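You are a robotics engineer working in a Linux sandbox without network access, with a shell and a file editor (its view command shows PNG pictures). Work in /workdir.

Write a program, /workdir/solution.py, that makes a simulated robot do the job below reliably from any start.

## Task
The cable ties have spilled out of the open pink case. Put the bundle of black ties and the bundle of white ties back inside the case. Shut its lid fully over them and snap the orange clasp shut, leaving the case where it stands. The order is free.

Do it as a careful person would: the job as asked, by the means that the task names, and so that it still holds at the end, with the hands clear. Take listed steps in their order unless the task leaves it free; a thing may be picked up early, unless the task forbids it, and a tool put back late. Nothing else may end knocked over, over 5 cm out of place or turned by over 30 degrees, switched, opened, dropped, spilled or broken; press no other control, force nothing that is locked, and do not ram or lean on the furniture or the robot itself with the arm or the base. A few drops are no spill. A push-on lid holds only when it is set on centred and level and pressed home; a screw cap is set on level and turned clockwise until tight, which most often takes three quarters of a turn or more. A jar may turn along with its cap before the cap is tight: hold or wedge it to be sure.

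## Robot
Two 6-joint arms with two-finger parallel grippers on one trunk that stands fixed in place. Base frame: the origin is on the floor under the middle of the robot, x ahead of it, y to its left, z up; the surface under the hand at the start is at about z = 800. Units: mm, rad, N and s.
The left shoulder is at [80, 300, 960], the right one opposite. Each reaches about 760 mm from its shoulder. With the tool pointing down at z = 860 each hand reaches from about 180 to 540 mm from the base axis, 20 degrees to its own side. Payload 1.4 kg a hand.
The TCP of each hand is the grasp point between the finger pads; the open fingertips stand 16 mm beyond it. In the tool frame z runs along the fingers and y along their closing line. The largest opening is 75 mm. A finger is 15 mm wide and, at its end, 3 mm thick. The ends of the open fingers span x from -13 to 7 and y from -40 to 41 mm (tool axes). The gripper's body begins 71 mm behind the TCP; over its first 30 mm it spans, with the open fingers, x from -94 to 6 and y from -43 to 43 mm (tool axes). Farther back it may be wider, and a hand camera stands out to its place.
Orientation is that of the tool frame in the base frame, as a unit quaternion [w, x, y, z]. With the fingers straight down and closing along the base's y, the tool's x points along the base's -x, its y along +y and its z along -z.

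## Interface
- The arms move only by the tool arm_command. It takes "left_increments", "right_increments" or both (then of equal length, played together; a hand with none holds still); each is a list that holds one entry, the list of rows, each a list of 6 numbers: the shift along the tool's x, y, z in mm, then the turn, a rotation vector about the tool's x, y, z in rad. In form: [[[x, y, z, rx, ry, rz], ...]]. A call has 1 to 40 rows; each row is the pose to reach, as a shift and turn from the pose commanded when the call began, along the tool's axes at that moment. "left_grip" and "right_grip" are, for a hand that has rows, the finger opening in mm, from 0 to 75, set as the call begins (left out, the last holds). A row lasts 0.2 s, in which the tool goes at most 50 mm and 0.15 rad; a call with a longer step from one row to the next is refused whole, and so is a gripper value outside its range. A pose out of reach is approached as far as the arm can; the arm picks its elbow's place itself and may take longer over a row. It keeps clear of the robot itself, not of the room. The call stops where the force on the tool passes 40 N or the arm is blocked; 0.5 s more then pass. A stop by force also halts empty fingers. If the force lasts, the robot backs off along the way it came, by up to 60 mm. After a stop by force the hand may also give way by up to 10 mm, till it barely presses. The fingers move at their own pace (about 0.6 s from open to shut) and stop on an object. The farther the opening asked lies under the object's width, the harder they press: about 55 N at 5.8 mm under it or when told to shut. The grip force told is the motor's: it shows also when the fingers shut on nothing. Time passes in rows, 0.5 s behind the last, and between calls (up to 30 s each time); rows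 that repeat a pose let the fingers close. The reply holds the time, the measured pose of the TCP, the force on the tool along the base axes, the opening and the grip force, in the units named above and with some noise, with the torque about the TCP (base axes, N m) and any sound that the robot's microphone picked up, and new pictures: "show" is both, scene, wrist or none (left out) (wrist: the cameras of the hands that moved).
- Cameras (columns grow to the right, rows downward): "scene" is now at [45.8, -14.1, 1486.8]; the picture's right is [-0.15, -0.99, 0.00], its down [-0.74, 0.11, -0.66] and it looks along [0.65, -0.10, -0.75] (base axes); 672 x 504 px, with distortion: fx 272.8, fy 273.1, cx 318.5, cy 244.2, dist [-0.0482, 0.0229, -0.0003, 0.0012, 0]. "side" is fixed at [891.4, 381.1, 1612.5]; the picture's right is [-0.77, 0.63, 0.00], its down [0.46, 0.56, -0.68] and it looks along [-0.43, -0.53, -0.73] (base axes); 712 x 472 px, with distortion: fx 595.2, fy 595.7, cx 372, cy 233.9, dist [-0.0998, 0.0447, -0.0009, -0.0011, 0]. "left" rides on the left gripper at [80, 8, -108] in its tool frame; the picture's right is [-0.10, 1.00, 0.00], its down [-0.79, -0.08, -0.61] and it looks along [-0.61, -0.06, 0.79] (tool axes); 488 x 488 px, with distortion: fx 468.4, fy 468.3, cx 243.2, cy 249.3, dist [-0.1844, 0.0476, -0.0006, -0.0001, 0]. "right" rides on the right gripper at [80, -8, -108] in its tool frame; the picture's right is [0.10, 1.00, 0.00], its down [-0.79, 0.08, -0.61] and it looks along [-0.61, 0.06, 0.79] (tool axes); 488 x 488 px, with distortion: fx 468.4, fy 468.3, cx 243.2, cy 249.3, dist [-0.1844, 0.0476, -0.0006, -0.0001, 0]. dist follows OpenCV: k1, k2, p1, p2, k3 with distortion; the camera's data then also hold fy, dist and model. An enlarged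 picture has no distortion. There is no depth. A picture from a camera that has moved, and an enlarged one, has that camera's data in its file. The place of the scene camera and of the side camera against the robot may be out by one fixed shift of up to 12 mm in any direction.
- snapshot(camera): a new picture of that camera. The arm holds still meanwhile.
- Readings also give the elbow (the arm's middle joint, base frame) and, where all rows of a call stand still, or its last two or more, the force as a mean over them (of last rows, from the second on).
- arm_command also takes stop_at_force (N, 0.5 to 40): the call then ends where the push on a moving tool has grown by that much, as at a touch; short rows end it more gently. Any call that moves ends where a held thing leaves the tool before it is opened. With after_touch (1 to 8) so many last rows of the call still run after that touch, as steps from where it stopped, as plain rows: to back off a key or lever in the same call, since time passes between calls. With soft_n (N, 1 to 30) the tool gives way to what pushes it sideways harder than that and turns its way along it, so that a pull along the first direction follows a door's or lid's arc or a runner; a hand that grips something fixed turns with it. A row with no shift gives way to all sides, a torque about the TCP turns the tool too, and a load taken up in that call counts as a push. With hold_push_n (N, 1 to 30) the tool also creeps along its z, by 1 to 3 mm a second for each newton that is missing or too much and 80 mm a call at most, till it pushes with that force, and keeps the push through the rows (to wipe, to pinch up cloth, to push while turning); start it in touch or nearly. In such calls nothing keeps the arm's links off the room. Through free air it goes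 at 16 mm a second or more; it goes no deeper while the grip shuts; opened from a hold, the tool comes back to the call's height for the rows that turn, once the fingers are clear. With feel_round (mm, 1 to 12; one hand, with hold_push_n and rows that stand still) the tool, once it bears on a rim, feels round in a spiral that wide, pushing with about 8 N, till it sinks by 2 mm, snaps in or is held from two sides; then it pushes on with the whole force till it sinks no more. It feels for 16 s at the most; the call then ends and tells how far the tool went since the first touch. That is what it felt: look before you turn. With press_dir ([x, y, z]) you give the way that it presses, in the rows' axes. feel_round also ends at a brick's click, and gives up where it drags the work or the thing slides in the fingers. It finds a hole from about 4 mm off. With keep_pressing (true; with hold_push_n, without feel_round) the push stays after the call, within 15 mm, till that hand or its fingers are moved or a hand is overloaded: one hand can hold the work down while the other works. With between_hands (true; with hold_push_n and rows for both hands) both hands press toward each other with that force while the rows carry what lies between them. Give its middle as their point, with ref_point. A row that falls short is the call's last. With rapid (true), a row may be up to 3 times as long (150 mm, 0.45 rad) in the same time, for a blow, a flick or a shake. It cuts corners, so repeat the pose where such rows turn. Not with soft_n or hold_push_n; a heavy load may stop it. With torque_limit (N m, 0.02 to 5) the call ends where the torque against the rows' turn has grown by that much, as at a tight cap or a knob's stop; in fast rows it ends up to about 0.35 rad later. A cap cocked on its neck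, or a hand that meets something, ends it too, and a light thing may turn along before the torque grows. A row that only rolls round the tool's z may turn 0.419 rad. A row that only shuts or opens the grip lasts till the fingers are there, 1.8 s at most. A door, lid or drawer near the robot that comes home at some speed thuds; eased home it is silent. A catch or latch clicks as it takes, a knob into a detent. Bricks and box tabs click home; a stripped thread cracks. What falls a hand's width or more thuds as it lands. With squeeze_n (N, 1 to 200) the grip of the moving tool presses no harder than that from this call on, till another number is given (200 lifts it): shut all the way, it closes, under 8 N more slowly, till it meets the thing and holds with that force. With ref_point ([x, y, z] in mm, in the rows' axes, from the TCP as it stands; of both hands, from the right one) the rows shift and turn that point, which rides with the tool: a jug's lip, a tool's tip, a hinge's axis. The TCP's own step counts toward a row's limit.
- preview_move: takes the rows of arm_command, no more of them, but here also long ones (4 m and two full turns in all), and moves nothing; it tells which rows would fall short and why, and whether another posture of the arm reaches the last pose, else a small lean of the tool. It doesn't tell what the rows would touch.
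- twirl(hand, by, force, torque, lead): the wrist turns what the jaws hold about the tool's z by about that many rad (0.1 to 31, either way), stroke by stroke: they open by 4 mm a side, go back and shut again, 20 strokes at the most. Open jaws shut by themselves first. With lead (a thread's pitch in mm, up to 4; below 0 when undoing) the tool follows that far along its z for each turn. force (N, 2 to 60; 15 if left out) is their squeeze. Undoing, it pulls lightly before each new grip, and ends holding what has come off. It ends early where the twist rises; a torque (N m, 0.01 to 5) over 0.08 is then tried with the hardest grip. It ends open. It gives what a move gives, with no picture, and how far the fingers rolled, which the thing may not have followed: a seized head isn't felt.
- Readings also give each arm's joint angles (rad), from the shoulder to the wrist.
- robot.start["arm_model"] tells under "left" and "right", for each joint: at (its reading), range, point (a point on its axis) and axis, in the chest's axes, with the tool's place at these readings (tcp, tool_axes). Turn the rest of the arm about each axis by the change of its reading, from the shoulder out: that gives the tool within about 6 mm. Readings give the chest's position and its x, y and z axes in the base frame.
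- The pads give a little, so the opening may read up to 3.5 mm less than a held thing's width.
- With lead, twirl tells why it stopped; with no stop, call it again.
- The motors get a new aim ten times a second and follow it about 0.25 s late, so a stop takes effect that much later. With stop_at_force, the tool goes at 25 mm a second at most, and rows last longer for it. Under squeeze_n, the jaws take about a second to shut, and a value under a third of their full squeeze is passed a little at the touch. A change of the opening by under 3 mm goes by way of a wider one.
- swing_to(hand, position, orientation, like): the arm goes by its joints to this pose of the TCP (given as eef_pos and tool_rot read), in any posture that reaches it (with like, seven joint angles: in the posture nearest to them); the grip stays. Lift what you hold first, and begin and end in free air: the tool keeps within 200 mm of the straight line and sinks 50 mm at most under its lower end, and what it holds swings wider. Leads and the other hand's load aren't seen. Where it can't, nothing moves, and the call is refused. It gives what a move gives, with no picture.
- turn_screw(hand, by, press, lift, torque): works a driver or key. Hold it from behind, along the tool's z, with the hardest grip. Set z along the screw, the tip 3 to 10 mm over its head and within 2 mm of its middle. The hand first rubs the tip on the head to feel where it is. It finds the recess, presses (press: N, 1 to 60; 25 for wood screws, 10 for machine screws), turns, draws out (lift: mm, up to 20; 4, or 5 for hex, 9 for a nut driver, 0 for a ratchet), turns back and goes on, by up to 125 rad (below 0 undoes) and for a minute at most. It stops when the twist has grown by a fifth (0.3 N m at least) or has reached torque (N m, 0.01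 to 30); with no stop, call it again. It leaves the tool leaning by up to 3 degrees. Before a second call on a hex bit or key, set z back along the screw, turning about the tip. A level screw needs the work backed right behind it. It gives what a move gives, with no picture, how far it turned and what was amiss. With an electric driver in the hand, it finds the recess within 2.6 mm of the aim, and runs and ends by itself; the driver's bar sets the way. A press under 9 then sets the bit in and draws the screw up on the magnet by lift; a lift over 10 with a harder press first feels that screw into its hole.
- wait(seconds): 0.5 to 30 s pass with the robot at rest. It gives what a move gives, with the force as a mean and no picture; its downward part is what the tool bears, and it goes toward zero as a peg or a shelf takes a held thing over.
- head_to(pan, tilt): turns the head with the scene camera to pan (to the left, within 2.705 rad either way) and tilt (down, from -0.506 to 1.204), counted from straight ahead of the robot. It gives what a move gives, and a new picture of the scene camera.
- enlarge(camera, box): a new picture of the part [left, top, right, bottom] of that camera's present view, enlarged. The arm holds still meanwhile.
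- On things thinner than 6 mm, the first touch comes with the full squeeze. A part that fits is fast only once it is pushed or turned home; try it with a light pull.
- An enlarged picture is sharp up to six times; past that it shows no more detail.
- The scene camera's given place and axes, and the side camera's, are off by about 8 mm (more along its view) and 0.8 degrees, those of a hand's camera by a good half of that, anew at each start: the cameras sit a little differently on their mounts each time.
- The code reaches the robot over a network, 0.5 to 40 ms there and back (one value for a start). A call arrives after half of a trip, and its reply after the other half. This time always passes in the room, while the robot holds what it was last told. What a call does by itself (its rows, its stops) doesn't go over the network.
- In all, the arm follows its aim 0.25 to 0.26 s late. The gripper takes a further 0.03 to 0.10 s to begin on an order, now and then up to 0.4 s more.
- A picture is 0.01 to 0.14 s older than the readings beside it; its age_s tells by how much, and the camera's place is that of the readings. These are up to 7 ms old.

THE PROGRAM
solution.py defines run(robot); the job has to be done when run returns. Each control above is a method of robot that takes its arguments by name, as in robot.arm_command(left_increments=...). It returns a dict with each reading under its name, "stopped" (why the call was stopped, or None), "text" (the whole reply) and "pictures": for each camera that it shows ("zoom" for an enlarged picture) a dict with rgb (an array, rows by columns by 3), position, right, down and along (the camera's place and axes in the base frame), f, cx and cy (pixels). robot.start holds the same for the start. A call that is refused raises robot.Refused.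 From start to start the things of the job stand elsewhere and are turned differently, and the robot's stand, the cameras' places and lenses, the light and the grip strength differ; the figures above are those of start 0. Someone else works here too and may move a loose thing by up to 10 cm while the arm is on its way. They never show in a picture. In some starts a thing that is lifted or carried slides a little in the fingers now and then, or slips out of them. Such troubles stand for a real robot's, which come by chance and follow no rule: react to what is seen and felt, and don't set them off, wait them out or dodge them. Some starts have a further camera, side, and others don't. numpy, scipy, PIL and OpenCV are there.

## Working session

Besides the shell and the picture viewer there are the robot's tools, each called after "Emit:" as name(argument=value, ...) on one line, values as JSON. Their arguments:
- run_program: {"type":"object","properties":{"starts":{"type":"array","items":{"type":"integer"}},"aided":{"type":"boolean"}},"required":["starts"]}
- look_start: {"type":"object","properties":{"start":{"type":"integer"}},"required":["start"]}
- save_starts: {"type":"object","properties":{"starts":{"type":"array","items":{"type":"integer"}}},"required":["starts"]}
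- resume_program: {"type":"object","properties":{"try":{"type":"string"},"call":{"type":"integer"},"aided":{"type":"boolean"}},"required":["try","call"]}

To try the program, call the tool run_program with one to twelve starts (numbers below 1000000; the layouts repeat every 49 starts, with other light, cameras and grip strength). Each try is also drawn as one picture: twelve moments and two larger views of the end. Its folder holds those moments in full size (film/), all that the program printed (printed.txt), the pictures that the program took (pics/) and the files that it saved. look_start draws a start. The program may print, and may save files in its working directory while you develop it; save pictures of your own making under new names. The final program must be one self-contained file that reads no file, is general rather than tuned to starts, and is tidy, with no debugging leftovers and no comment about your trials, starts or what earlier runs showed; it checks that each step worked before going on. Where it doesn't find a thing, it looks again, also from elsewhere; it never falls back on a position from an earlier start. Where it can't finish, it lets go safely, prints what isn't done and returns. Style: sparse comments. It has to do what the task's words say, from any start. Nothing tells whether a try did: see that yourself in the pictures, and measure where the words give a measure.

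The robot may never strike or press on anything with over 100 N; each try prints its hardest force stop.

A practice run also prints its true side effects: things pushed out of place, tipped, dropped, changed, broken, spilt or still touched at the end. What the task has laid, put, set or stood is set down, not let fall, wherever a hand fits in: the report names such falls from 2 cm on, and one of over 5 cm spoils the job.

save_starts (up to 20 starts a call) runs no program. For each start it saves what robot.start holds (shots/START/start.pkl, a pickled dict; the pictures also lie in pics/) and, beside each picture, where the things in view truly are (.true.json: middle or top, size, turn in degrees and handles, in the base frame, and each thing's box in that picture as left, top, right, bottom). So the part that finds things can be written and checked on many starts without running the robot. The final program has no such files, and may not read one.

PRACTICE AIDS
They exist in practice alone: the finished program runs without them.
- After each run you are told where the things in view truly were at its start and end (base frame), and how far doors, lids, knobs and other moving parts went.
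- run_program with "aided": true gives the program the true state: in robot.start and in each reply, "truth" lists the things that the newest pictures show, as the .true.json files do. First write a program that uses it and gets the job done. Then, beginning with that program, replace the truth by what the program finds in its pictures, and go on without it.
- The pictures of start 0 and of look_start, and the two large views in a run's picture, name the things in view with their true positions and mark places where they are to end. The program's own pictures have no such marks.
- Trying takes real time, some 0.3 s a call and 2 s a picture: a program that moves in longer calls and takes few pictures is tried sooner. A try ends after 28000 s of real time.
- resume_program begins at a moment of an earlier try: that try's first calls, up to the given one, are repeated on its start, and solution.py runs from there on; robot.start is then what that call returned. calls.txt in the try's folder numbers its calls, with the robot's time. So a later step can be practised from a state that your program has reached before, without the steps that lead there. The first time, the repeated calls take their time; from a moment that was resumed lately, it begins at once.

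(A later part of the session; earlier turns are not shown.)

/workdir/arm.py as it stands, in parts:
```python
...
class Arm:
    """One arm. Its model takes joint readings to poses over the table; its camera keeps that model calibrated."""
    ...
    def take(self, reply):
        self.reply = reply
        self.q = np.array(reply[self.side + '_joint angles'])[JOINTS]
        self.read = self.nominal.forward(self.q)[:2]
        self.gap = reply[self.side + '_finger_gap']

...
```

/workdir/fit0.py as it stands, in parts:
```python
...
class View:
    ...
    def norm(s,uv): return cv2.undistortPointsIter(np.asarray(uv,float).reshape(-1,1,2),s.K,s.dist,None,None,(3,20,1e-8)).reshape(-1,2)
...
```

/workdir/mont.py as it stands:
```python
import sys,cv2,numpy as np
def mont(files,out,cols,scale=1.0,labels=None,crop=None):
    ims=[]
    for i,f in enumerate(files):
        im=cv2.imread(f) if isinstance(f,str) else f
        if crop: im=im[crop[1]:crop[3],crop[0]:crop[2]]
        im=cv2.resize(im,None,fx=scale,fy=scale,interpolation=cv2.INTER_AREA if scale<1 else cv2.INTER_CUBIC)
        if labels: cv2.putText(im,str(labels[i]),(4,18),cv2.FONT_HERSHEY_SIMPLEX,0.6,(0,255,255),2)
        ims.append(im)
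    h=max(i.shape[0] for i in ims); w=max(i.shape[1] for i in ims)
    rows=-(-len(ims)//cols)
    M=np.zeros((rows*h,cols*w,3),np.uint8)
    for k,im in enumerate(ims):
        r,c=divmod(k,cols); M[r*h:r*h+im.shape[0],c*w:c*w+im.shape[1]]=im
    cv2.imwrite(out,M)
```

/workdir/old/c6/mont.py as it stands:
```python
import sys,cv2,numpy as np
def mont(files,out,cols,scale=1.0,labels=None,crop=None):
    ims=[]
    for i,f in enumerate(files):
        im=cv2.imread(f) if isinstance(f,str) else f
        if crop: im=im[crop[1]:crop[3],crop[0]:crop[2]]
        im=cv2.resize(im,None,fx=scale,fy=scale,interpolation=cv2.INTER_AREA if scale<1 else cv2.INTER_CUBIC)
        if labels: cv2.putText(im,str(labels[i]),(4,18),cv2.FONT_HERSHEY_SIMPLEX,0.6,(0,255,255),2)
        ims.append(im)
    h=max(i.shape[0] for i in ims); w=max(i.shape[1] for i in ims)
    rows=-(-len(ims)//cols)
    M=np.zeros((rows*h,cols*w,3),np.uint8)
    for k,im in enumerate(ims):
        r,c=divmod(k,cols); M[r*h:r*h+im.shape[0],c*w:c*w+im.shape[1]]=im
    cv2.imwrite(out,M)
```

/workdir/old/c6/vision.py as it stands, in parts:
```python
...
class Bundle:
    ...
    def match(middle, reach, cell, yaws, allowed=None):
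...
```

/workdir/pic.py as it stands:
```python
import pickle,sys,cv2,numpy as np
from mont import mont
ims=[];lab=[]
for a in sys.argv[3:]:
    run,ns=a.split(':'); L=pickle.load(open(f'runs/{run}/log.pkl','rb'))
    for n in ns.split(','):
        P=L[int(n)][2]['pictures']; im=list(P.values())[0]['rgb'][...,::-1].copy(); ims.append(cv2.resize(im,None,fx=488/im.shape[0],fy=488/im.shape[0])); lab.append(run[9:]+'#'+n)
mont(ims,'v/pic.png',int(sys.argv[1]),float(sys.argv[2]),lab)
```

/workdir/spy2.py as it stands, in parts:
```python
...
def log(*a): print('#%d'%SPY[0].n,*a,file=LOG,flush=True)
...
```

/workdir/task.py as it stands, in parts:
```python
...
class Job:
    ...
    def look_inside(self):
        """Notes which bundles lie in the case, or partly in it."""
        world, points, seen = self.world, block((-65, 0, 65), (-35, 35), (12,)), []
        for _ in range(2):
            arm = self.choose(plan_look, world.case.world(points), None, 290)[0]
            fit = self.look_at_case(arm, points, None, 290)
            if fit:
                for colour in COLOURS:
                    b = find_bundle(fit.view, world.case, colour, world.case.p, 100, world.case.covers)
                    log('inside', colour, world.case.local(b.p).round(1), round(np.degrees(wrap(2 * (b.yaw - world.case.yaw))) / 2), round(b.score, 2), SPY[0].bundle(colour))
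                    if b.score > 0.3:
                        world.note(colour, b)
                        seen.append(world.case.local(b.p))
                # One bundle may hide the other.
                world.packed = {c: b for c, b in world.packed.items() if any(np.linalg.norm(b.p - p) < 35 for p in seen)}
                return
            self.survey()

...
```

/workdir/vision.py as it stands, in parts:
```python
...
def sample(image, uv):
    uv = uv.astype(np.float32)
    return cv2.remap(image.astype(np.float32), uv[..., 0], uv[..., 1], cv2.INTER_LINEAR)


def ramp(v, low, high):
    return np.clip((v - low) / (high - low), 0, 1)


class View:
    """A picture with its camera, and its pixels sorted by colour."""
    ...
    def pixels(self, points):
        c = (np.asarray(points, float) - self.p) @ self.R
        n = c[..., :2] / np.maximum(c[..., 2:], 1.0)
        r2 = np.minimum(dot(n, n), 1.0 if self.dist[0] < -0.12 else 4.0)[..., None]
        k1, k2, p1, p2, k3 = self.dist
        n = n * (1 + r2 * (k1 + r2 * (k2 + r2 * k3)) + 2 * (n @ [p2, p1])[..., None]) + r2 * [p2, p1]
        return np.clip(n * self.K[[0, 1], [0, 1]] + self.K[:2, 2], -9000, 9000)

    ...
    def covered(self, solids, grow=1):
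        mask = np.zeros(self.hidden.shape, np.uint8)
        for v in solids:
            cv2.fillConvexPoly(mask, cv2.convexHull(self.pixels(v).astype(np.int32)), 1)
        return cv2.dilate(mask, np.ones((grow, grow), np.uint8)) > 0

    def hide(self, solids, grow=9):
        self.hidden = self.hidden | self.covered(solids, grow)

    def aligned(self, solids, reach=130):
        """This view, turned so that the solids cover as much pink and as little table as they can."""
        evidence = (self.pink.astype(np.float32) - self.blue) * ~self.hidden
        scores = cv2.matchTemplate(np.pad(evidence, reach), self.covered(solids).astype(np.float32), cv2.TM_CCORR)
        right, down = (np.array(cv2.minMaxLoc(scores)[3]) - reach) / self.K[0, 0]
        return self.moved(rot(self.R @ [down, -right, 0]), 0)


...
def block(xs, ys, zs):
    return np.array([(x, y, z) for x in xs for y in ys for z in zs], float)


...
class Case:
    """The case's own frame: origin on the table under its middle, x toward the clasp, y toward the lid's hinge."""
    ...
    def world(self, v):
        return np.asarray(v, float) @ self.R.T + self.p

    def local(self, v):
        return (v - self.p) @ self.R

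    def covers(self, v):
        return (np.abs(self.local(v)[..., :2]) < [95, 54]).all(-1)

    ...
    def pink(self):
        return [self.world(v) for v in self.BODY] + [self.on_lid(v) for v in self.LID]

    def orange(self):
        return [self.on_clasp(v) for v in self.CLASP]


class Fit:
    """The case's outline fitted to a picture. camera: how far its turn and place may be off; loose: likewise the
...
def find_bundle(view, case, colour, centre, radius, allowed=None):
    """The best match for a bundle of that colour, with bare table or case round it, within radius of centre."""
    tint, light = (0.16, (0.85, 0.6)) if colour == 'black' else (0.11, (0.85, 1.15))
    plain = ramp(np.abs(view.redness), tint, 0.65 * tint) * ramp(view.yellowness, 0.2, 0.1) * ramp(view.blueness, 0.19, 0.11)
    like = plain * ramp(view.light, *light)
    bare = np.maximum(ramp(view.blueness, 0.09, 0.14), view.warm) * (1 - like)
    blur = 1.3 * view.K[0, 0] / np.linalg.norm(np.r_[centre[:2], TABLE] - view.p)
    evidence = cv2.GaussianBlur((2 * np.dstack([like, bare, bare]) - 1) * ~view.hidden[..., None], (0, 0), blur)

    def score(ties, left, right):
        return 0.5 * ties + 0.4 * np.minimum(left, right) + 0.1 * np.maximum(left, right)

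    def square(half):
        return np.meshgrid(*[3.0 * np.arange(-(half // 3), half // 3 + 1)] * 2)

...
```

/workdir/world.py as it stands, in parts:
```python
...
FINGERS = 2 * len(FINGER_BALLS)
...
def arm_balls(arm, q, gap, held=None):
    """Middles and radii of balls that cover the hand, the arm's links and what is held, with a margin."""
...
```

View /workdir/v/pic.png

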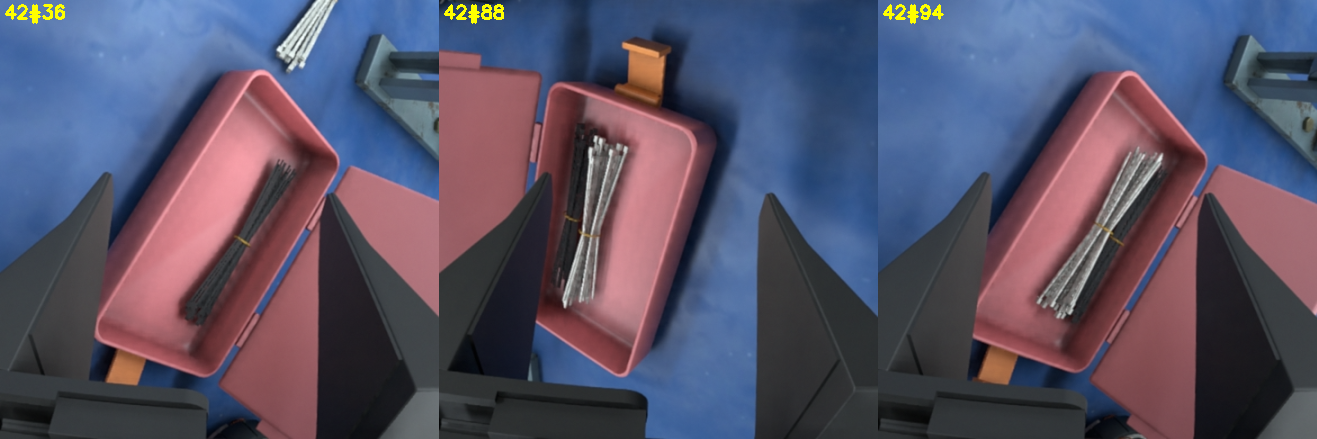

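```bash
cd /workdir && cat > t75.py <<'EOF'
# collects the hand views of the open case's inside with their truth
import pickle,re,glob,sys,numpy as np
from plan import *
from arm import *
out=[]
for f in sorted(glob.glob('runs/03[3-8]_start*/log.txt')+glob.glob('runs/04[23]_start*/log.txt')):
    rows={}
    for l in open(f):
        m=re.match(r'#(\d+) inside (\w+) .* TRUE \[(.*)\] yaw (\S+) tilt (\S+)',l)
        if m: rows.setdefault(int(m[1]),{})[m[2]]=np.array(m[3].split(),float)
    if not rows: continue
    L=pickle.load(open(f[:-3]+'pkl','rb'))
    class Rb: start=L[0][2]
    for n,truth in rows.items():
        side=L[n][1]['camera']; arm=Arm(Rb,side); arm.take(L[n-1][2])
        T={}
        for e in L[:n+1]:
            for t in e[2].get('truth',[]): T[t['name']]=t
        case=Case(T['pink case']['centre'],np.radians(T['pink case']['yaw']))
        pic=L[n][2]['pictures'][side]; view=View(pic)
        balls,radii=arm_balls(arm,arm.q,arm.gap)
        view.hide(np.split((balls[:FINGERS, None] + block((-1,1),(-1,1),(-1,1)) * radii[:FINGERS, None, None] * 0.6).reshape(-1, 3), 2),5)
        fit=max((Fit(v,case,(0.06,15),(0,0,0.1,0.3)) for v in (view,view.aligned(case.pink()))),key=lambda f:f.length*f.share)
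        if fit.good: out.append((f[5:-8],n,pic,np.packbits(view.hidden),fit.view.R,fit.view.p,case.p,case.yaw,truth))
pickle.dump(out,open('v/inside.pkl','wb')); print(len(out))
EOF
cat > t76.py <<'EOF'
import pickle,sys,numpy as np
from vision import *
np.set_printoptions(suppress=True,linewidth=200,precision=1)
D=pickle.load(open('v/inside.pkl','rb'))[int(sys.argv[1])::2]
for run,n,pic,hid,R,p,cp,yaw,truth in D:
    v=View(pic); v.hidden=np.unpackbits(hid).reshape(v.hidden.shape)>0; v.R,v.p=R,p; case=Case(cp,yaw)
    for colour,t in truth.items():
        b=find_bundle(v,case,colour,case.p,100,case.covers)
        inside=abs(t[0])<95 and abs(t[1])<55
        print('IN ' if inside else 'OUT','%.2f'%b.score,run,n,colour,case.local(b.p),t,'err %.0f'%np.linalg.norm((case.local(b.p)-t)[:2]))
EOF
python3 - <<'EOF'
s=open('/workdir/vision.py').read()
s=s.replace("""    bare = np.maximum(ramp(view.blueness, 0.09, 0.14), view.warm) * (1 - like)
""","""    opening = view.covered([case.world(block((-92, 92), (-52, 52), (36,)))])
    bare = np.maximum(ramp(view.blueness, 0.09, 0.14), view.warm | opening) * (1 - like)
""").replace("with bare table or case round it, within","with bare table or the case round it, within")
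open('/workdir/vision.py','w').write(s)
EOF
export OMP_NUM_THREADS=1; python3 t75.py && (python3 t76.py 0 > /tmp/a.txt & python3 t76.py 1 > /tmp/b.txt; wait); cat /tmp/a.txt /tmp/b.txt | sort > /tmp/c.txt; grep -c '^IN' /tmp/c.txt; grep '^IN' /tmp/c.txt | head -14; grep -c '^OUT' /tmp/c.txt; grep '^OUT' /tmp/c.txt | tail -12
```

```text
132
196
IN  0.20 038_start17 88 black [  1.8 -20.8   9. ] [  2. -23.  10.] err 2
IN  0.35 034_start35 73 black [-2.6 21.6  9. ] [ 3. 21. 10.] err 6
IN  0.42 043_start42 94 white [-4.5 18.8  9. ] [-5. 12. 16.] err 7
IN  0.42 043_start5 83 black [-0.  17.4  9. ] [-0. 22. 10.] err 5
IN  0.54 034_start42 81 black [-2.3 28.7  9. ] [-2. 28. 10.] err 1
IN  0.55 038_start41 65 white [ 7.5 15.9  9. ] [ 2. 21. 10.] err 8
IN  0.58 037_start6 33 black [-1.2 20.   9. ] [-0. 20. 10.] err 1
IN  0.59 042_start2 35 black [-3.9 17.2  9. ] [-1. 20. 10.] err 4
IN  0.59 042_start2 58 black [-4.4 21.   9. ] [-2. 23. 10.] err 3
IN  0.60 033_start46 85 black [-0.9 20.3  9. ] [ 2. 20. 10.] err 3
IN  0.64 034_start35 73 white [-6.9 28.2  9. ] [ 4. 20. 22.] err 14
IN  0.65 033_start46 35 black [ 0.1 18.9  9. ] [ 1. 19. 10.] err 1
IN  0.66 033_start46 60 black [ 0.1 19.6  9. ] [ 2. 20. 10.] err 2
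IN  0.67 043_start42 88 white [-8.9 16.7  9. ] [-5. 12. 16.] err 6
68
OUT 0.17 033_start31 32 white [ 63.5 -61.    6. ] [ 95. 256.   6.] err 319
OUT 0.17 033_start40 37 white [-51.4 -59.4  37.1] [106. 145.   6.] err 258
OUT 0.20 037_start9 40 white [15.5 37.5  9. ] [-160. -126.    6.] err 240
OUT 0.21 042_start39 51 white [ 97.7 -67.6   6. ] [ 127. -116.    6.] err 57
OUT 0.22 038_start21 35 white [ -2.1 -28.9   9. ] [-202. -158.    6.] err 238
OUT 0.26 037_start11 35 white [ -0.1 -29.4   9. ] [-222.  -45.    6.] err 222
OUT 0.27 042_start21 36 white [ -3.9 -28.3   9. ] [-202. -158.    6.] err 237
OUT 0.32 043_start42 36 white [-120.8  -36.7   30.4] [-196.  -20.    6.] err 77
OUT 0.37 037_start3 33 white [-14.   38.7   9. ] [168. 319.   6.] err 334
OUT 0.38 037_start14 36 white [ 1.7 16.8  9. ] [  16. -205.    6.] err 222
OUT 0.40 038_start41 34 white [-1.7 22.6  9. ] [268. -65.   6.] err 284
OUT 0.44 042_start14 37 white [-10.7  12.5   9. ] [  16. -205.    6.] err 219
```

```bash
cd /workdir && cat > t77.py <<'EOF'
import pickle,sys,numpy as np
from vision import *
from mont import mont
want=[('042_start14',37),('038_start41',34),('037_start3',33),('037_start11',35),('043_start42',94),('038_start17',88),('034_start35',73),('038_start41',65)]
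D={(d[0],d[1]):d for d in pickle.load(open('v/inside.pkl','rb'))}
ims=[];lab=[]
for k in want:
    run,n,pic,hid,R,p,cp,yaw,truth=D[k]
    v=View(pic); v.R,v.p=R,p; case=Case(cp,yaw)
    x,y=np.meshgrid(np.arange(-100,100,0.6),np.arange(-60,60,0.6))
    uv=v.pixels(case.world(np.stack([x,y,0*x+9],-1)))
    rgb=sample(v.rgb,uv); 
    def like(tint,light): return ramp(np.abs(v.redness), tint, 0.65 * tint) * ramp(v.yellowness, 0.2, 0.1) * ramp(v.blueness, 0.19, 0.11)*ramp(v.light,*light)
    m=np.dstack([sample(like(0.16,(0.85,0.6)),uv),sample(like(0.11,(0.85,1.15)),uv),0*x])*255
    ims.append(np.vstack([rgb[...,::-1],m]).astype(np.uint8)); lab.append(f'{run} {n}')
    floor=v.covered([case.world(block((-80,80),(-45,45),(3,)))])
    print(k,'floor light',np.percentile(v.light[floor&v.pink],[20,50,80]).round(2))
mont(ims,'v/pic.png',4,1,lab)
EOF
python3 t77.py
```

```text
('042_start14', 37) floor light [0.98 1.25 1.36]
('038_start41', 34) floor light [1.23 1.49 1.6 ]
('037_start3', 33) floor light [1.25 1.47 1.71]
('037_start11', 35) floor light [1.23 1.44 1.51]
('043_start42', 94) floor light [0.83 1.18 1.34]
('038_start17', 88) floor light [1.09 1.43 1.54]
('034_start35', 73) floor light [1.04 1.63 1.74]
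('038_start41', 65) floor light [0.82 1.32 1.41]
```

View /workdir/v/pic.png

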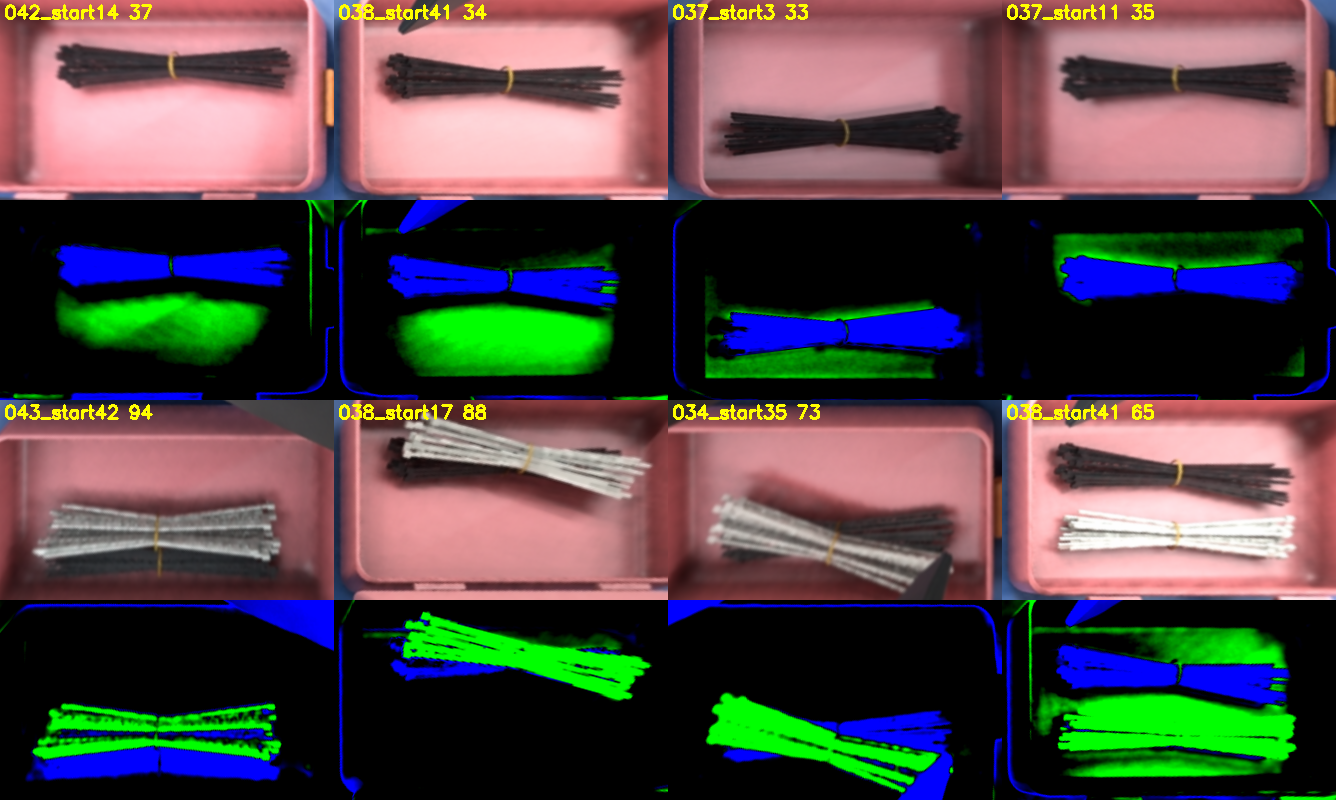

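```bash
cd /workdir && cat > t78.py <<'EOF'
import pickle,sys,numpy as np
from vision import *
np.set_printoptions(suppress=True,linewidth=200,precision=3)
W=[];B=[];F=[]
for run,n,pic,hid,R,p,cp,yaw,truth in pickle.load(open('v/inside.pkl','rb')):
    v=View(pic); v.hidden=np.unpackbits(hid).reshape(v.hidden.shape)>0; v.R,v.p=R,p; case=Case(cp,yaw)
    ins={c:t for c,t in truth.items() if abs(t[0])<95 and abs(t[1])<55}
    away=v.covered([case.world(block((-85,85),(-48,48),(36,)))])&v.covered([case.world(block((-92,92),(-52,52),(3,)))])&~v.hidden
    for c,t in ins.items():
        away&=~v.covered([case.world(t+block((-80,80),(-24,24),(-6,8)))])
        m=v.covered([case.world(t+block((-40,40),(-3.5,3.5),(3,)))])&~v.hidden
        if m.sum()>200: (W if c=='white' else B).append([*np.percentile(v.redness[m],[50,75]),*np.percentile(v.light[m],[25,50,75])])
    if away.sum()>500: F.append(np.percentile(v.redness[away],[2,20,50]))
for name,X in (('white',W),('black',B),('floor',F)):
    print(name,len(X)); print(np.percentile(X,[0,5,50,95,100],axis=0))
EOF
python3 t78.py
```

```text
white 64
[[-0.011 -0.007  0.761  0.915  1.231]
 [-0.007 -0.003  0.989  1.203  1.398]
 [ 0.011  0.016  1.181  1.417  1.632]
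 [ 0.032  0.042  1.554  1.803  2.033]
 [ 0.114  0.162  1.744  1.878  2.109]]
black 132
[[-0.012 -0.007  0.251  0.298  0.329]
 [ 0.013  0.036  0.297  0.328  0.356]
 [ 0.048  0.068  0.388  0.436  0.481]
 [ 0.09   0.112  0.569  0.607  0.652]
 [ 0.11   0.13   1.344  1.508  1.851]]
floor 121
[[0.058 0.073 0.093]
 [0.085 0.111 0.123]
 [0.126 0.145 0.156]
 [0.18  0.192 0.2  ]
 [0.216 0.224 0.231]]
```

```bash
cd /workdir && python3 - <<'EOF'
s=open('/workdir/vision.py').read()
old=s[s.index("    tint, light = (0.16"):s.index("    bare = np.maximum")]
new='''    opening = view.covered([case.world(block((-92, 92), (-52, 52), (36,)))])
    like = ramp(view.redness, -0.13, -0.08) * ramp(view.yellowness, 0.2, 0.1) * ramp(view.blueness, 0.19, 0.11)
    if colour == 'black':
        like *= ramp(view.redness, 0.16, 0.105) * ramp(view.light, 0.85, 0.6)
    else:
        like *= ramp(view.redness, 0.075, 0.045) * ramp(view.light + 0.2 * opening, 0.85, 1.15)
'''
open('/workdir/vision.py','w').write(s.replace(old,new))
EOF
export OMP_NUM_THREADS=1; (python3 t76.py 0 > /tmp/a.txt & python3 t76.py 1 > /tmp/b.txt; wait); cat /tmp/a.txt /tmp/b.txt | sort > /tmp/c.txt; grep '^IN' /tmp/c.txt | head -10; grep '^IN.*white' /tmp/c.txt | head -4; grep '^OUT' /tmp/c.txt | tail -6; ls t*.py | tr '\n' ' '; grep -l find_bundle t*.py | tr '\n' ' '
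```

```text
IN  0.20 038_start17 88 black [  1.5 -20.8   9. ] [  2. -23.  10.] err 2
IN  0.35 034_start35 73 black [-2.6 21.6  9. ] [ 3. 21. 10.] err 6
IN  0.42 043_start5 83 black [ 0.  17.2  9. ] [-0. 22. 10.] err 5
IN  0.54 034_start42 81 black [-2.3 28.8  9. ] [-2. 28. 10.] err 1
IN  0.58 037_start6 33 black [-1.2 20.   9. ] [-0. 20. 10.] err 1
IN  0.59 042_start2 35 black [-4.2 17.2  9. ] [-1. 20. 10.] err 4
IN  0.60 033_start46 85 black [-0.9 20.3  9. ] [ 2. 20. 10.] err 3
IN  0.60 042_start2 58 black [-4.4 21.1  9. ] [-2. 23. 10.] err 3
IN  0.65 043_start42 94 white [-3.8 18.9  9. ] [-5. 12. 16.] err 7
IN  0.66 033_start46 35 black [ 0.1 18.9  9. ] [ 1. 19. 10.] err 1
IN  0.65 043_start42 94 white [-3.8 18.9  9. ] [-5. 12. 16.] err 7
IN  0.69 034_start35 73 white [-5.7 28.3  9. ] [ 4. 20. 22.] err 13
IN  0.70 038_start37 64 white [  3.1 -15.3   9. ] [  1. -11.  16.] err 5
IN  0.70 038_start41 65 white [ 5.9 17.9  9. ] [ 2. 21. 10.] err 5
OUT 0.17 033_start40 37 white [-51.  -59.5  37.1] [106. 145.   6.] err 258
OUT 0.17 042_start14 37 white [ 67.6 -68.2  32.3] [  16. -205.    6.] err 146
OUT 0.21 042_start39 51 white [ 99.  -67.8   6. ] [ 127. -116.    6.] err 56
OUT 0.22 038_start41 34 white [-10.7  15.9   9. ] [268. -65.   6.] err 290
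OUT 0.23 037_start9 40 white [-72.3 -77.7  27.4] [-160. -126.    6.] err 100
OUT 0.31 043_start42 36 white [-120.9  -36.7   30.4] [-196.  -20.    6.] err 77
t1.py t10.py t11.py t12.py t13.py t14.py t15.py t16.py t17.py t18.py t19.py t2.py t20.py t21.py t22.py t23.py t24.py t25.py t26.py t27.py t28.py t29.py t3.py t30.py t31.py t32.py t33.py t34.py t35.py t36.py t37.py t38.py t39.py t4.py t40.py t41.py t42.py t43.py t44.py t45.py t46.py t47.py t48.py t49.py t5.py t50.py t51.py t52.py t53.py t54.py t55.py t56.py t57.py t58.py t59.py t6.py t60.py t61.py t62.py t63.py t64.py t65.py t66.py t67.py t68.py t69.py t7.py t70.py t71.py t72.py t73.py t74.py t75.py t76.py t77.py t78.py t8.py t9.py task.py top.py tr.py t41.py t42.py t43.py t53.py t57.py t7.py t76.py task.py 
```

```bash
cd /workdir && sed -i 's/                    if b.score > 0.3:\n//' task.py && python3 - <<'EOF'
s=open('/workdir/task.py').read()
assert s.count("if b.score > 0.3:")==1
open('/workdir/task.py','w').write(s.replace("if b.score > 0.3:","if b.score > 0.42:"))
EOF
cat > t79.py <<'EOF'
import pickle,glob,sys,re,importlib.util,numpy as np
import vision as N
spec=importlib.util.spec_from_file_location('oldv','old/c12/vision.py'); O=importlib.util.module_from_spec(spec); spec.loader.exec_module(O)
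fs=sorted(glob.glob('runs/03[3-8]_start*/log.pkl')+glob.glob('runs/04[23]_start*/log.pkl'))[int(sys.argv[1])::2]
for f in fs:
    L=pickle.load(open(f,'rb')); T={}; done=0
    try: looks={int(m[1]):m[2] for l in open(f[:-3]+'txt') if (m:=re.match(r'#(\d+) look for (\w+)',l))}
    except FileNotFoundError: continue
    for n,(name,kw,o) in enumerate(L):
        for t in o.get('truth',[]): T[t['name']]=t
        if 'pink case' not in T: continue
        case=N.Case(T['pink case']['centre'],np.radians(T['pink case']['yaw']))
        if name=='enlarge' and not done:
            done=1; fit=N.Fit(N.View(o['pictures']['zoom']),case,(0.012,9),(0,0,0.1,0.3),(15,5,1.2)); v=fit.view; jobs=['black','white']; kind='zoom'
        elif n in looks and name=='snapshot': v=N.View(o['pictures'][kw['camera']]); jobs=[looks[n]]; kind='hand'
        else: continue
        for c in jobs:
            if c+' cable tie bundle' not in T: continue
            t=np.array(T[c+' cable tie bundle']['centre'])
            a=(np.array([540.,0]),330,lambda s:(s[...,0]>230)&~case.covers(s)) if kind=='zoom' else (t,100)
            r=[M.find_bundle(v,case,c,*a) for M in (O,N)]
            print('%.2f'%(r[1].score-r[0].score),kind,f[5:-8],n,c,'old %.2f new %.2f'%(r[0].score,r[1].score),'moved %.0f err %.0f'%(np.linalg.norm(r[0].p-r[1].p),np.linalg.norm(r[1].p-t)),flush=True)
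EOF
export OMP_NUM_THREADS=1; (python3 t79.py 0 > /tmp/a.txt & python3 t79.py 1 > /tmp/b.txt; wait); cat /tmp/a.txt /tmp/b.txt | sort -g > /tmp/c.txt; wc -l /tmp/c.txt; head -8 /tmp/c.txt; tail -4 /tmp/c.txt; awk '$11>4' /tmp/c.txt | head
```

```text
330 /tmp/c.txt
-0.00 hand 033_start1 69 white old 0.87 new 0.87 moved 0 err 24
-0.00 hand 033_start1 72 white old 0.85 new 0.85 moved 1 err 21
-0.00 hand 033_start15 37 white old 0.60 new 0.60 moved 0 err 20
-0.00 hand 033_start22 36 white old 0.81 new 0.81 moved 0 err 2
-0.00 hand 033_start31 13 black old 0.89 new 0.89 moved 0 err 27
-0.00 hand 033_start31 35 white old 0.84 new 0.84 moved 0 err 15
-0.00 hand 033_start35 34 white old 0.81 new 0.81 moved 0 err 5
-0.00 hand 033_start38 56 white old 0.74 new 0.74 moved 0 err 5
0.23 hand 043_start42 103 white old 0.04 new 0.27 moved 128 err 22
0.35 hand 043_start42 106 white old 0.21 new 0.56 moved 2 err 13
0.48 hand 043_start42 109 white old 0.07 new 0.55 moved 113 err 10
0.59 hand 043_start42 118 white old -0.02 new 0.56 moved 93 err 22
0.00 hand 043_start42 97 white old 0.03 new 0.03 moved 197 err 73
0.01 hand 033_start1 59 white old 0.04 new 0.05 moved 68 err 123
0.07 hand 043_start42 127 white old -0.00 new 0.07 moved 56 err 124
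0.09 hand 043_start42 112 white old 0.03 new 0.12 moved 137 err 92
0.23 hand 043_start42 100 white old 0.18 new 0.41 moved 6 err 20
0.23 hand 043_start42 103 white old 0.04 new 0.27 moved 128 err 22
0.48 hand 043_start42 109 white old 0.07 new 0.55 moved 113 err 10
0.59 hand 043_start42 118 white old -0.02 new 0.56 moved 93 err 22
```

```bash
cd /workdir && for s in 35 15; do sed -n '/ lid /,$p' runs/043_start$s/log.txt | grep -v survey\ [bw] | cut -c1-150; echo; done
```

```text
#88 lid 0.2185741921968717 case d[0. 0. 0.] dyaw 0.0 tilt 0 lid -0.0 clasp 70.0
#88 share 30 right [-34.39   0.11   0.65  -0.01   0.01]
#91 look case 568 1.0 [-0.  -0.1  0. ] [ 0.1 69.2] gaze -0.84
#94 look case 600 1.0 [0.2 0.4 0. ] [-1.1 72.3] gaze -0.83
#94 share 32 right [-31.02   0.11   0.69  -0.01  -0.01]
#102 look case 488 0.99 [ 1.  -3.7  0. ] [-0.3  8.6] gaze -0.82
#102 clasp 11.72 8.614192208818075 case d[ 1. -1.  0.] dyaw 0.0 tilt 0 lid -0.0 clasp 70.0
#105 look case 420 0.99 [ 0.2 -2.2  0. ] [ 0.9 16.3] gaze -0.81
#105 clasp 2.36 16.281780752965382 case d[ 1. -1.  0.] dyaw -1.0 tilt 0 lid -0.0 clasp 70.0
#105 hook [11.14  1.09 -0.35 -0.65  1.2   7.  ] 14 1.1999297108910054
#114 look case 376 0.97 [ 0.  -0.2  0. ] [ 1.5 20.7] gaze -0.82
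#114 clasp 12.92 20.684102486153762 case d[ 1. -2.  0.] dyaw -1.0 tilt 0 lid -0.0 clasp 70.0
#117 look case 392 0.99 [-0.5 -0.4  0. ] [ 3.2 65.1] gaze -0.82
#117 clasp 3.08 65.10223775341495 case d[ 1. -2.  0.] dyaw -1.0 tilt 0 lid -0.0 clasp 70.0
#117 hook [ 6.39  1.1  -0.29 -0.64  1.16  9.27] 37 1.226844877020028
#127 look case 448 0.99 [-0.6  2.1  0. ] [ 2.1 44.1] gaze -0.83
#127 clasp 1.12 44.05187626993046 case d[ 2. -2.  0.] dyaw -1.0 tilt 0 lid -0.0 clasp 44.5
#127 hook [ 4.52  1.05 -0.35 -0.61  0.91  9.06] 31 1.2753679666071946
#137 look case 412 0.99 [1.6 1.  0. ] [ 2.1 30.3] gaze -0.83
#137 clasp 1.1 30.328188335654712 case d[ 4. -2.  0.] dyaw 0.0 tilt 0 lid -0.0 clasp 29.5
#137 hook [ 8.92  1.01 -0.36 -0.69  1.2   7.  ] 27 1.2995452925860036
#146 look case 388 1.0 [ 0.2 -0.7  0. ] [ 1.3 14.3] gaze -0.82
#146 clasp 0.92 14.256343424867913 case d[ 5. -2.  0.] dyaw 1.0 tilt 0 lid -0.0 clasp 14.1
#146 hook [12.    1.03 -0.47  0.06  0.19  7.05] 10 1.1670516214477824
#155 look case 600 0.99 [0.6 1.1 0. ] [0.4 2.9] gaze -0.78
#155 clasp 0.62 2.874948126429429 case d[ 5. -2.  0.] dyaw 1.0 tilt 0 lid -0.0 clasp 2.0
#155 hook [12.    0.98 -0.44  0.05  0.07 10.79] 6 0.8979236143347802
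#163 look case 616 1.0 [ 0.5 -0.2  0. ] [0.1 0.8] gaze -0.78
#163 clasp 0.65 0.7657350734219404 case d[ 5. -2.  0.] dyaw 1.0 tilt 0 lid -0.0 clasp 0.0
#168 clasp in survey 0.7954460732644084 case d[ 5. -2.  0.] dyaw 1.0 tilt 0 lid -0.0 clasp 0.0

#153 lid 0.9111513662444769 case d[0. 0. 0.] dyaw 0.0 tilt 0 lid -0.0 clasp 70.0
#153 share 22 right [-64.36  -0.54   0.62  -0.04  -1.08]
#156 look case 640 1.0 [0.1 0.  0. ] [-0.4 70.8] gaze -0.77
#159 look case 784 1.0 [-0.2  0.6  0. ] [-0.  69.9] gaze -0.83
#159 share 21 right [-72.34  -0.44   0.67  -0.01  -0.55]
#170 look case 468 0.98 [-0.1  0.5  0. ] [ 0.  71.1] gaze -0.75
#170 clasp 1.2 71.07587161870892 case d[0. 0. 0.] dyaw 0.0 tilt 0 lid -0.0 clasp 70.0
#170 hook [12.    0.21 -0.44  0.13 -0.11  8.46] 19 1.834989906435407
#178 look case 480 1.0 [ 1.2 -1.5  0. ] [ 0.8 70.1] gaze -0.74
#178 clasp 1.05 70.06351418369286 case d[0. 0. 0.] dyaw 0.0 tilt 0 lid -0.0 clasp 69.6
#178 hook [ 4.08  0.92 -0.38 -0.13  1.15 10.04] 24 1.3332003409832247
#187 look case 352 0.99 [1.3 0.5 0. ] [ 1.4 17.5] gaze -0.83
#187 clasp 1.7 17.46144609094981 case d[4. 0. 0.] dyaw 2.0 tilt 0 lid -0.0 clasp 59.8
#187 hook [12.    0.59 -0.81  1.12  0.71  9.94] 10 1.057389929244087
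#195 look case 588 1.0 [ 6.  -0.4  0. ] [-0.1 60.6] gaze -0.79
#195 clasp 1.81 60.5653906657669 case d[8. 0. 0.] dyaw 4.0 tilt 0 lid -0.0 clasp 59.0
#195 hook [11.11  0.36 -0.45  0.08 -0.4   7.  ] 26 1.6085431388387303
#203 look case 472 1.0 [-0.7 -1.   0. ] [ 0.1 55.9] gaze -0.75
#203 clasp 1.01 55.85289928805967 case d[8. 0. 0.] dyaw 4.0 tilt 0 lid -0.0 clasp 56.2
#208 clasp in survey 56.843595545581486 case d[8. 0. 0.] dyaw 4.0 tilt 0 lid -0.0 clasp 56.2
#208 share 30 right [-39.11   1.     0.75   0.    -0.21]
#217 look case 488 1.0 [-0.6  2.1  0. ] [ 0.3 56.4] gaze -0.74
#217 clasp 1.09 56.39853796826087 case d[ 9. -1.  0.] dyaw 4.0 tilt 0 lid -0.0 clasp 56.3
#217 hook [12.    0.94 -0.51 -0.28  1.2   9.8 ] 15 1.3387413520628226
#225 look case 660 1.0 [5.2 2.7 0. ] [ 0.7 49.4] gaze -0.8
#225 clasp 1.16 49.353614143342696 case d[13.  2.  0.] dyaw 6.0 tilt 0 lid -0.0 clasp 49.1
#225 hook [ 9.65  0.81 -0.41 -0.08 -0.28  7.  ] 18 1.406874354916071
#234 look case 580 0.99 [ 1.2 -2.2  0. ] [0.2 8.3] gaze -0.77
#234 clasp 0.64 8.308221838161018 case d[14.  2.  0.] dyaw 6.0 tilt 0 lid -0.0 clasp 7.3
#234 hook [12.    0.93 -0.45 -0.01  0.04  9.03] 4 0.8277512789057963
#243 look case 556 0.99 [-0.2  2.8  0. ] [0.2 1. ] gaze -0.78
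#243 clasp 0.53 1.0133902191425286 case d[14.  2.  0.] dyaw 6.0 tilt 0 lid -0.0 clasp 0.1
#248 clasp in survey 1.9082694653274768 case d[14.  2.  0.] dyaw 6.0 tilt 0 lid -0.0 clasp 0.2
```

```bash
cd /workdir && python3 pic.py 4 0.7 043_start35:102,105,114,117 043_start15:170,187,195,217
```

```text
(no output)
```

View /workdir/v/pic.png

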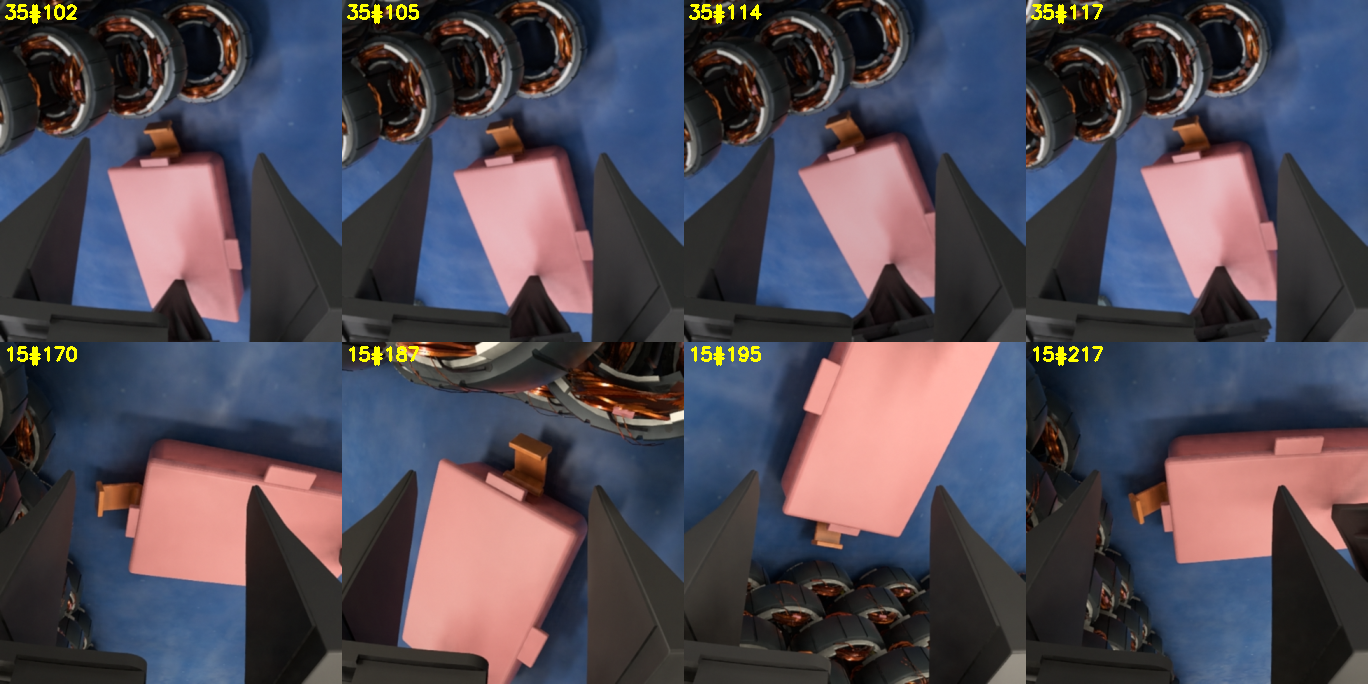

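```bash
cd /workdir && cat > t80.py <<'EOF'
import pickle,re,glob,sys,numpy as np
from plan import *
from arm import *
out=[]
for f in sorted(glob.glob('runs/03[3-8]_start*/log.txt')+glob.glob('runs/04[23]_start*/log.txt')):
    rows={int(m[1]):float(m[2]) for l in open(f) if (m:=re.match(r'#(\d+) clasp (?!in).* clasp (\S+)',l))}
    if not rows: continue
    L=pickle.load(open(f[:-3]+'pkl','rb'))
    class Rb: start=L[0][2]
    for n,truth in rows.items():
        if L[n][0]!='snapshot': continue
        side=L[n][1]['camera']; arm=Arm(Rb,side); arm.take(L[n-1][2])
        T={}
        for e in L[:n+1]:
            for t in e[2].get('truth',[]): T[t['name']]=t
        fresh=any(t['name']=='orange case clasp' for t in L[n][2].get('truth',[]))
        case=Case(T['pink case']['centre'],np.radians(T['pink case']['yaw']),0,np.radians(truth))
        pic=L[n][2]['pictures'][side]; view=View(pic)
        balls,radii=arm_balls(arm,arm.q,arm.gap)
        view.hide(np.split((balls[:FINGERS, None] + block((-1,1),(-1,1),(-1,1)) * radii[:FINGERS, None, None] * 0.6).reshape(-1, 3), 2),5)
        fit=max((Fit(v,case,(0.06,15),(0,0,0.1,0.3)) for v in (view,view.aligned(case.pink()))),key=lambda f:f.length*f.share)
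        if fit.good and fresh: out.append((f[5:-8],n,pic,np.packbits(view.hidden),fit.view.R,fit.view.p,case.p,case.yaw,truth))
pickle.dump(out,open('v/clasps.pkl','wb')); print(len(out))
EOF
cat > t81.py <<'EOF'
import pickle,sys,numpy as np,importlib.util
spec=importlib.util.spec_from_file_location('v',sys.argv[1]); M=importlib.util.module_from_spec(spec); spec.loader.exec_module(M)
E=[]
for run,n,pic,hid,R,p,cp,yaw,truth in pickle.load(open('v/clasps.pkl','rb')):
    v=M.View(pic); v.hidden=np.unpackbits(hid).reshape(v.hidden.shape)>0; v.R,v.p=R,p
    f=M.Fit(v,M.Case(cp+[2,-2,0],yaw,0,0),(0.06,15),(0,0,0.1,0.3))
    e=np.degrees(f.case.clasp)-truth; s=np.degrees(f.cov[10,10]**0.5); E.append((e,s,truth))
    if abs(e)>6 or not f.good: print(run,n,truth,'err %.0f sigma %.1f'%(e,s),f.length,round(f.share,2))
E=np.array(E); ok=E[:,1]<5.7
print(len(E),'sure',ok.sum(),'shut: err',np.percentile(E[ok&(E[:,2]<1),0],[0,5,50,95,100]).round(1),'open',np.percentile(E[ok&(E[:,2]>1),0],[0,5,50,95,100]).round(1))
EOF
export OMP_NUM_THREADS=1; python3 t80.py; cp vision.py /tmp/v_old.py
sed -i 's/seam = outline(view, view.orange, view.warm \& ~view.orange, g - b)/seam = outline(view, view.orange, ~view.orange, g - b)/' vision.py; grep -n "seam = outline" vision.py
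(python3 t81.py /tmp/v_old.py > /tmp/a.txt & python3 t81.py vision.py > /tmp/b.txt; wait); cat /tmp/a.txt; echo; cat /tmp/b.txt
```

```text
285
211:        seam = outline(view, view.orange, ~view.orange, g - b)
034_start15 102 70.0 err -29 sigma 1.2 284 0.92
038_start21 228 0.0 err 9 sigma 0.8 500 0.93
038_start21 233 0.0 err 12 sigma 1.2 484 0.9
038_start21 238 0.1 err 22 sigma 0.9 492 0.9
038_start27 103 70.0 err -13 sigma 2.7 588 0.86
038_start27 142 0.1 err 21 sigma 0.7 396 0.96
038_start36 127 64.7 err -8 sigma 1.0 208 0.99
042_start23 127 70.0 err 7 sigma 2.0 348 0.98
043_start15 187 59.8 err -43 sigma 1.8 276 0.98
043_start25 122 70.0 err 6 sigma 3.2 376 1.0
043_start35 102 70.0 err -52 sigma 4.7 440 0.99
043_start35 105 70.0 err -52 sigma 7.9 400 0.98
285 sure 283 shut: err [-5.8 -0.3  1.1  3.9 22.4] open [-52.4  -2.6   1.    3.    6.6]

038_start21 233 0.0 err 14 sigma 0.7 508 0.93
038_start21 238 0.1 err 29 sigma 0.8 492 0.9
038_start27 103 70.0 err -13 sigma 2.7 588 0.86
038_start27 142 0.1 err 20 sigma 0.5 396 0.96
038_start36 244 7.7 err 27 sigma 0.9 608 0.93
042_start0 97 70.0 err -7 sigma 3.3 372 1.0
042_start23 105 70.0 err 6 sigma 1.9 368 1.0
043_start27 123 0.1 err 15 sigma 0.9 284 0.86
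285 sure 284 shut: err [-5.9 -0.7  1.1  3.  28.6] open [-12.6  -2.3   0.8   3.   27.1]
```

```bash
cd /workdir && cat > t82.py <<'EOF'
import pickle,sys,numpy as np
from vision import *
from mont import mont
want=[('038_start21',233),('038_start21',238),('038_start27',103),('038_start27',142),('038_start36',244),('043_start27',123),('042_start0',97),('043_start35',102)]
D={(d[0],d[1]):d for d in pickle.load(open('v/clasps.pkl','rb'))}
ims=[];lab=[]
for k in want:
    run,n,pic,hid,R,p,cp,yaw,truth=D[k]
    v=View(pic); v.hidden=np.unpackbits(hid).reshape(v.hidden.shape)>0; v.R,v.p=R,p
    f=Fit(v,Case(cp+[2,-2,0],yaw,0,0),(0.06,15),(0,0,0.1,0.3))
    c=f.view.pixels(f.case.world([108,0,30])).astype(int); Z=2
    im=pic['rgb'][...,::-1].copy(); im2=im.copy(); im2[v.orange]=(0,255,255); im2[v.hidden]//=2
    res=[]
    for a in (im,im2):
        a=cv2.resize(a,None,fx=Z,fy=Z)
        if not res:
            for s in f.case.orange(): cv2.polylines(a,[cv2.convexHull((f.view.pixels(s)*Z).astype(np.int32))],True,(0,255,0),1)
        a=np.pad(a,((200,200),(200,200),(0,0))); res.append(a[c[1]*Z+200-120:c[1]*Z+200+120,c[0]*Z+200-160:c[0]*Z+200+160])
    ims.append(np.vstack(res)); lab.append(f'{run} {n} {truth} {np.degrees(f.case.clasp):.0f}')
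mont(ims,'v/pic.png',4,1,lab)
EOF
python3 t82.py
```

```text
(no output)
```

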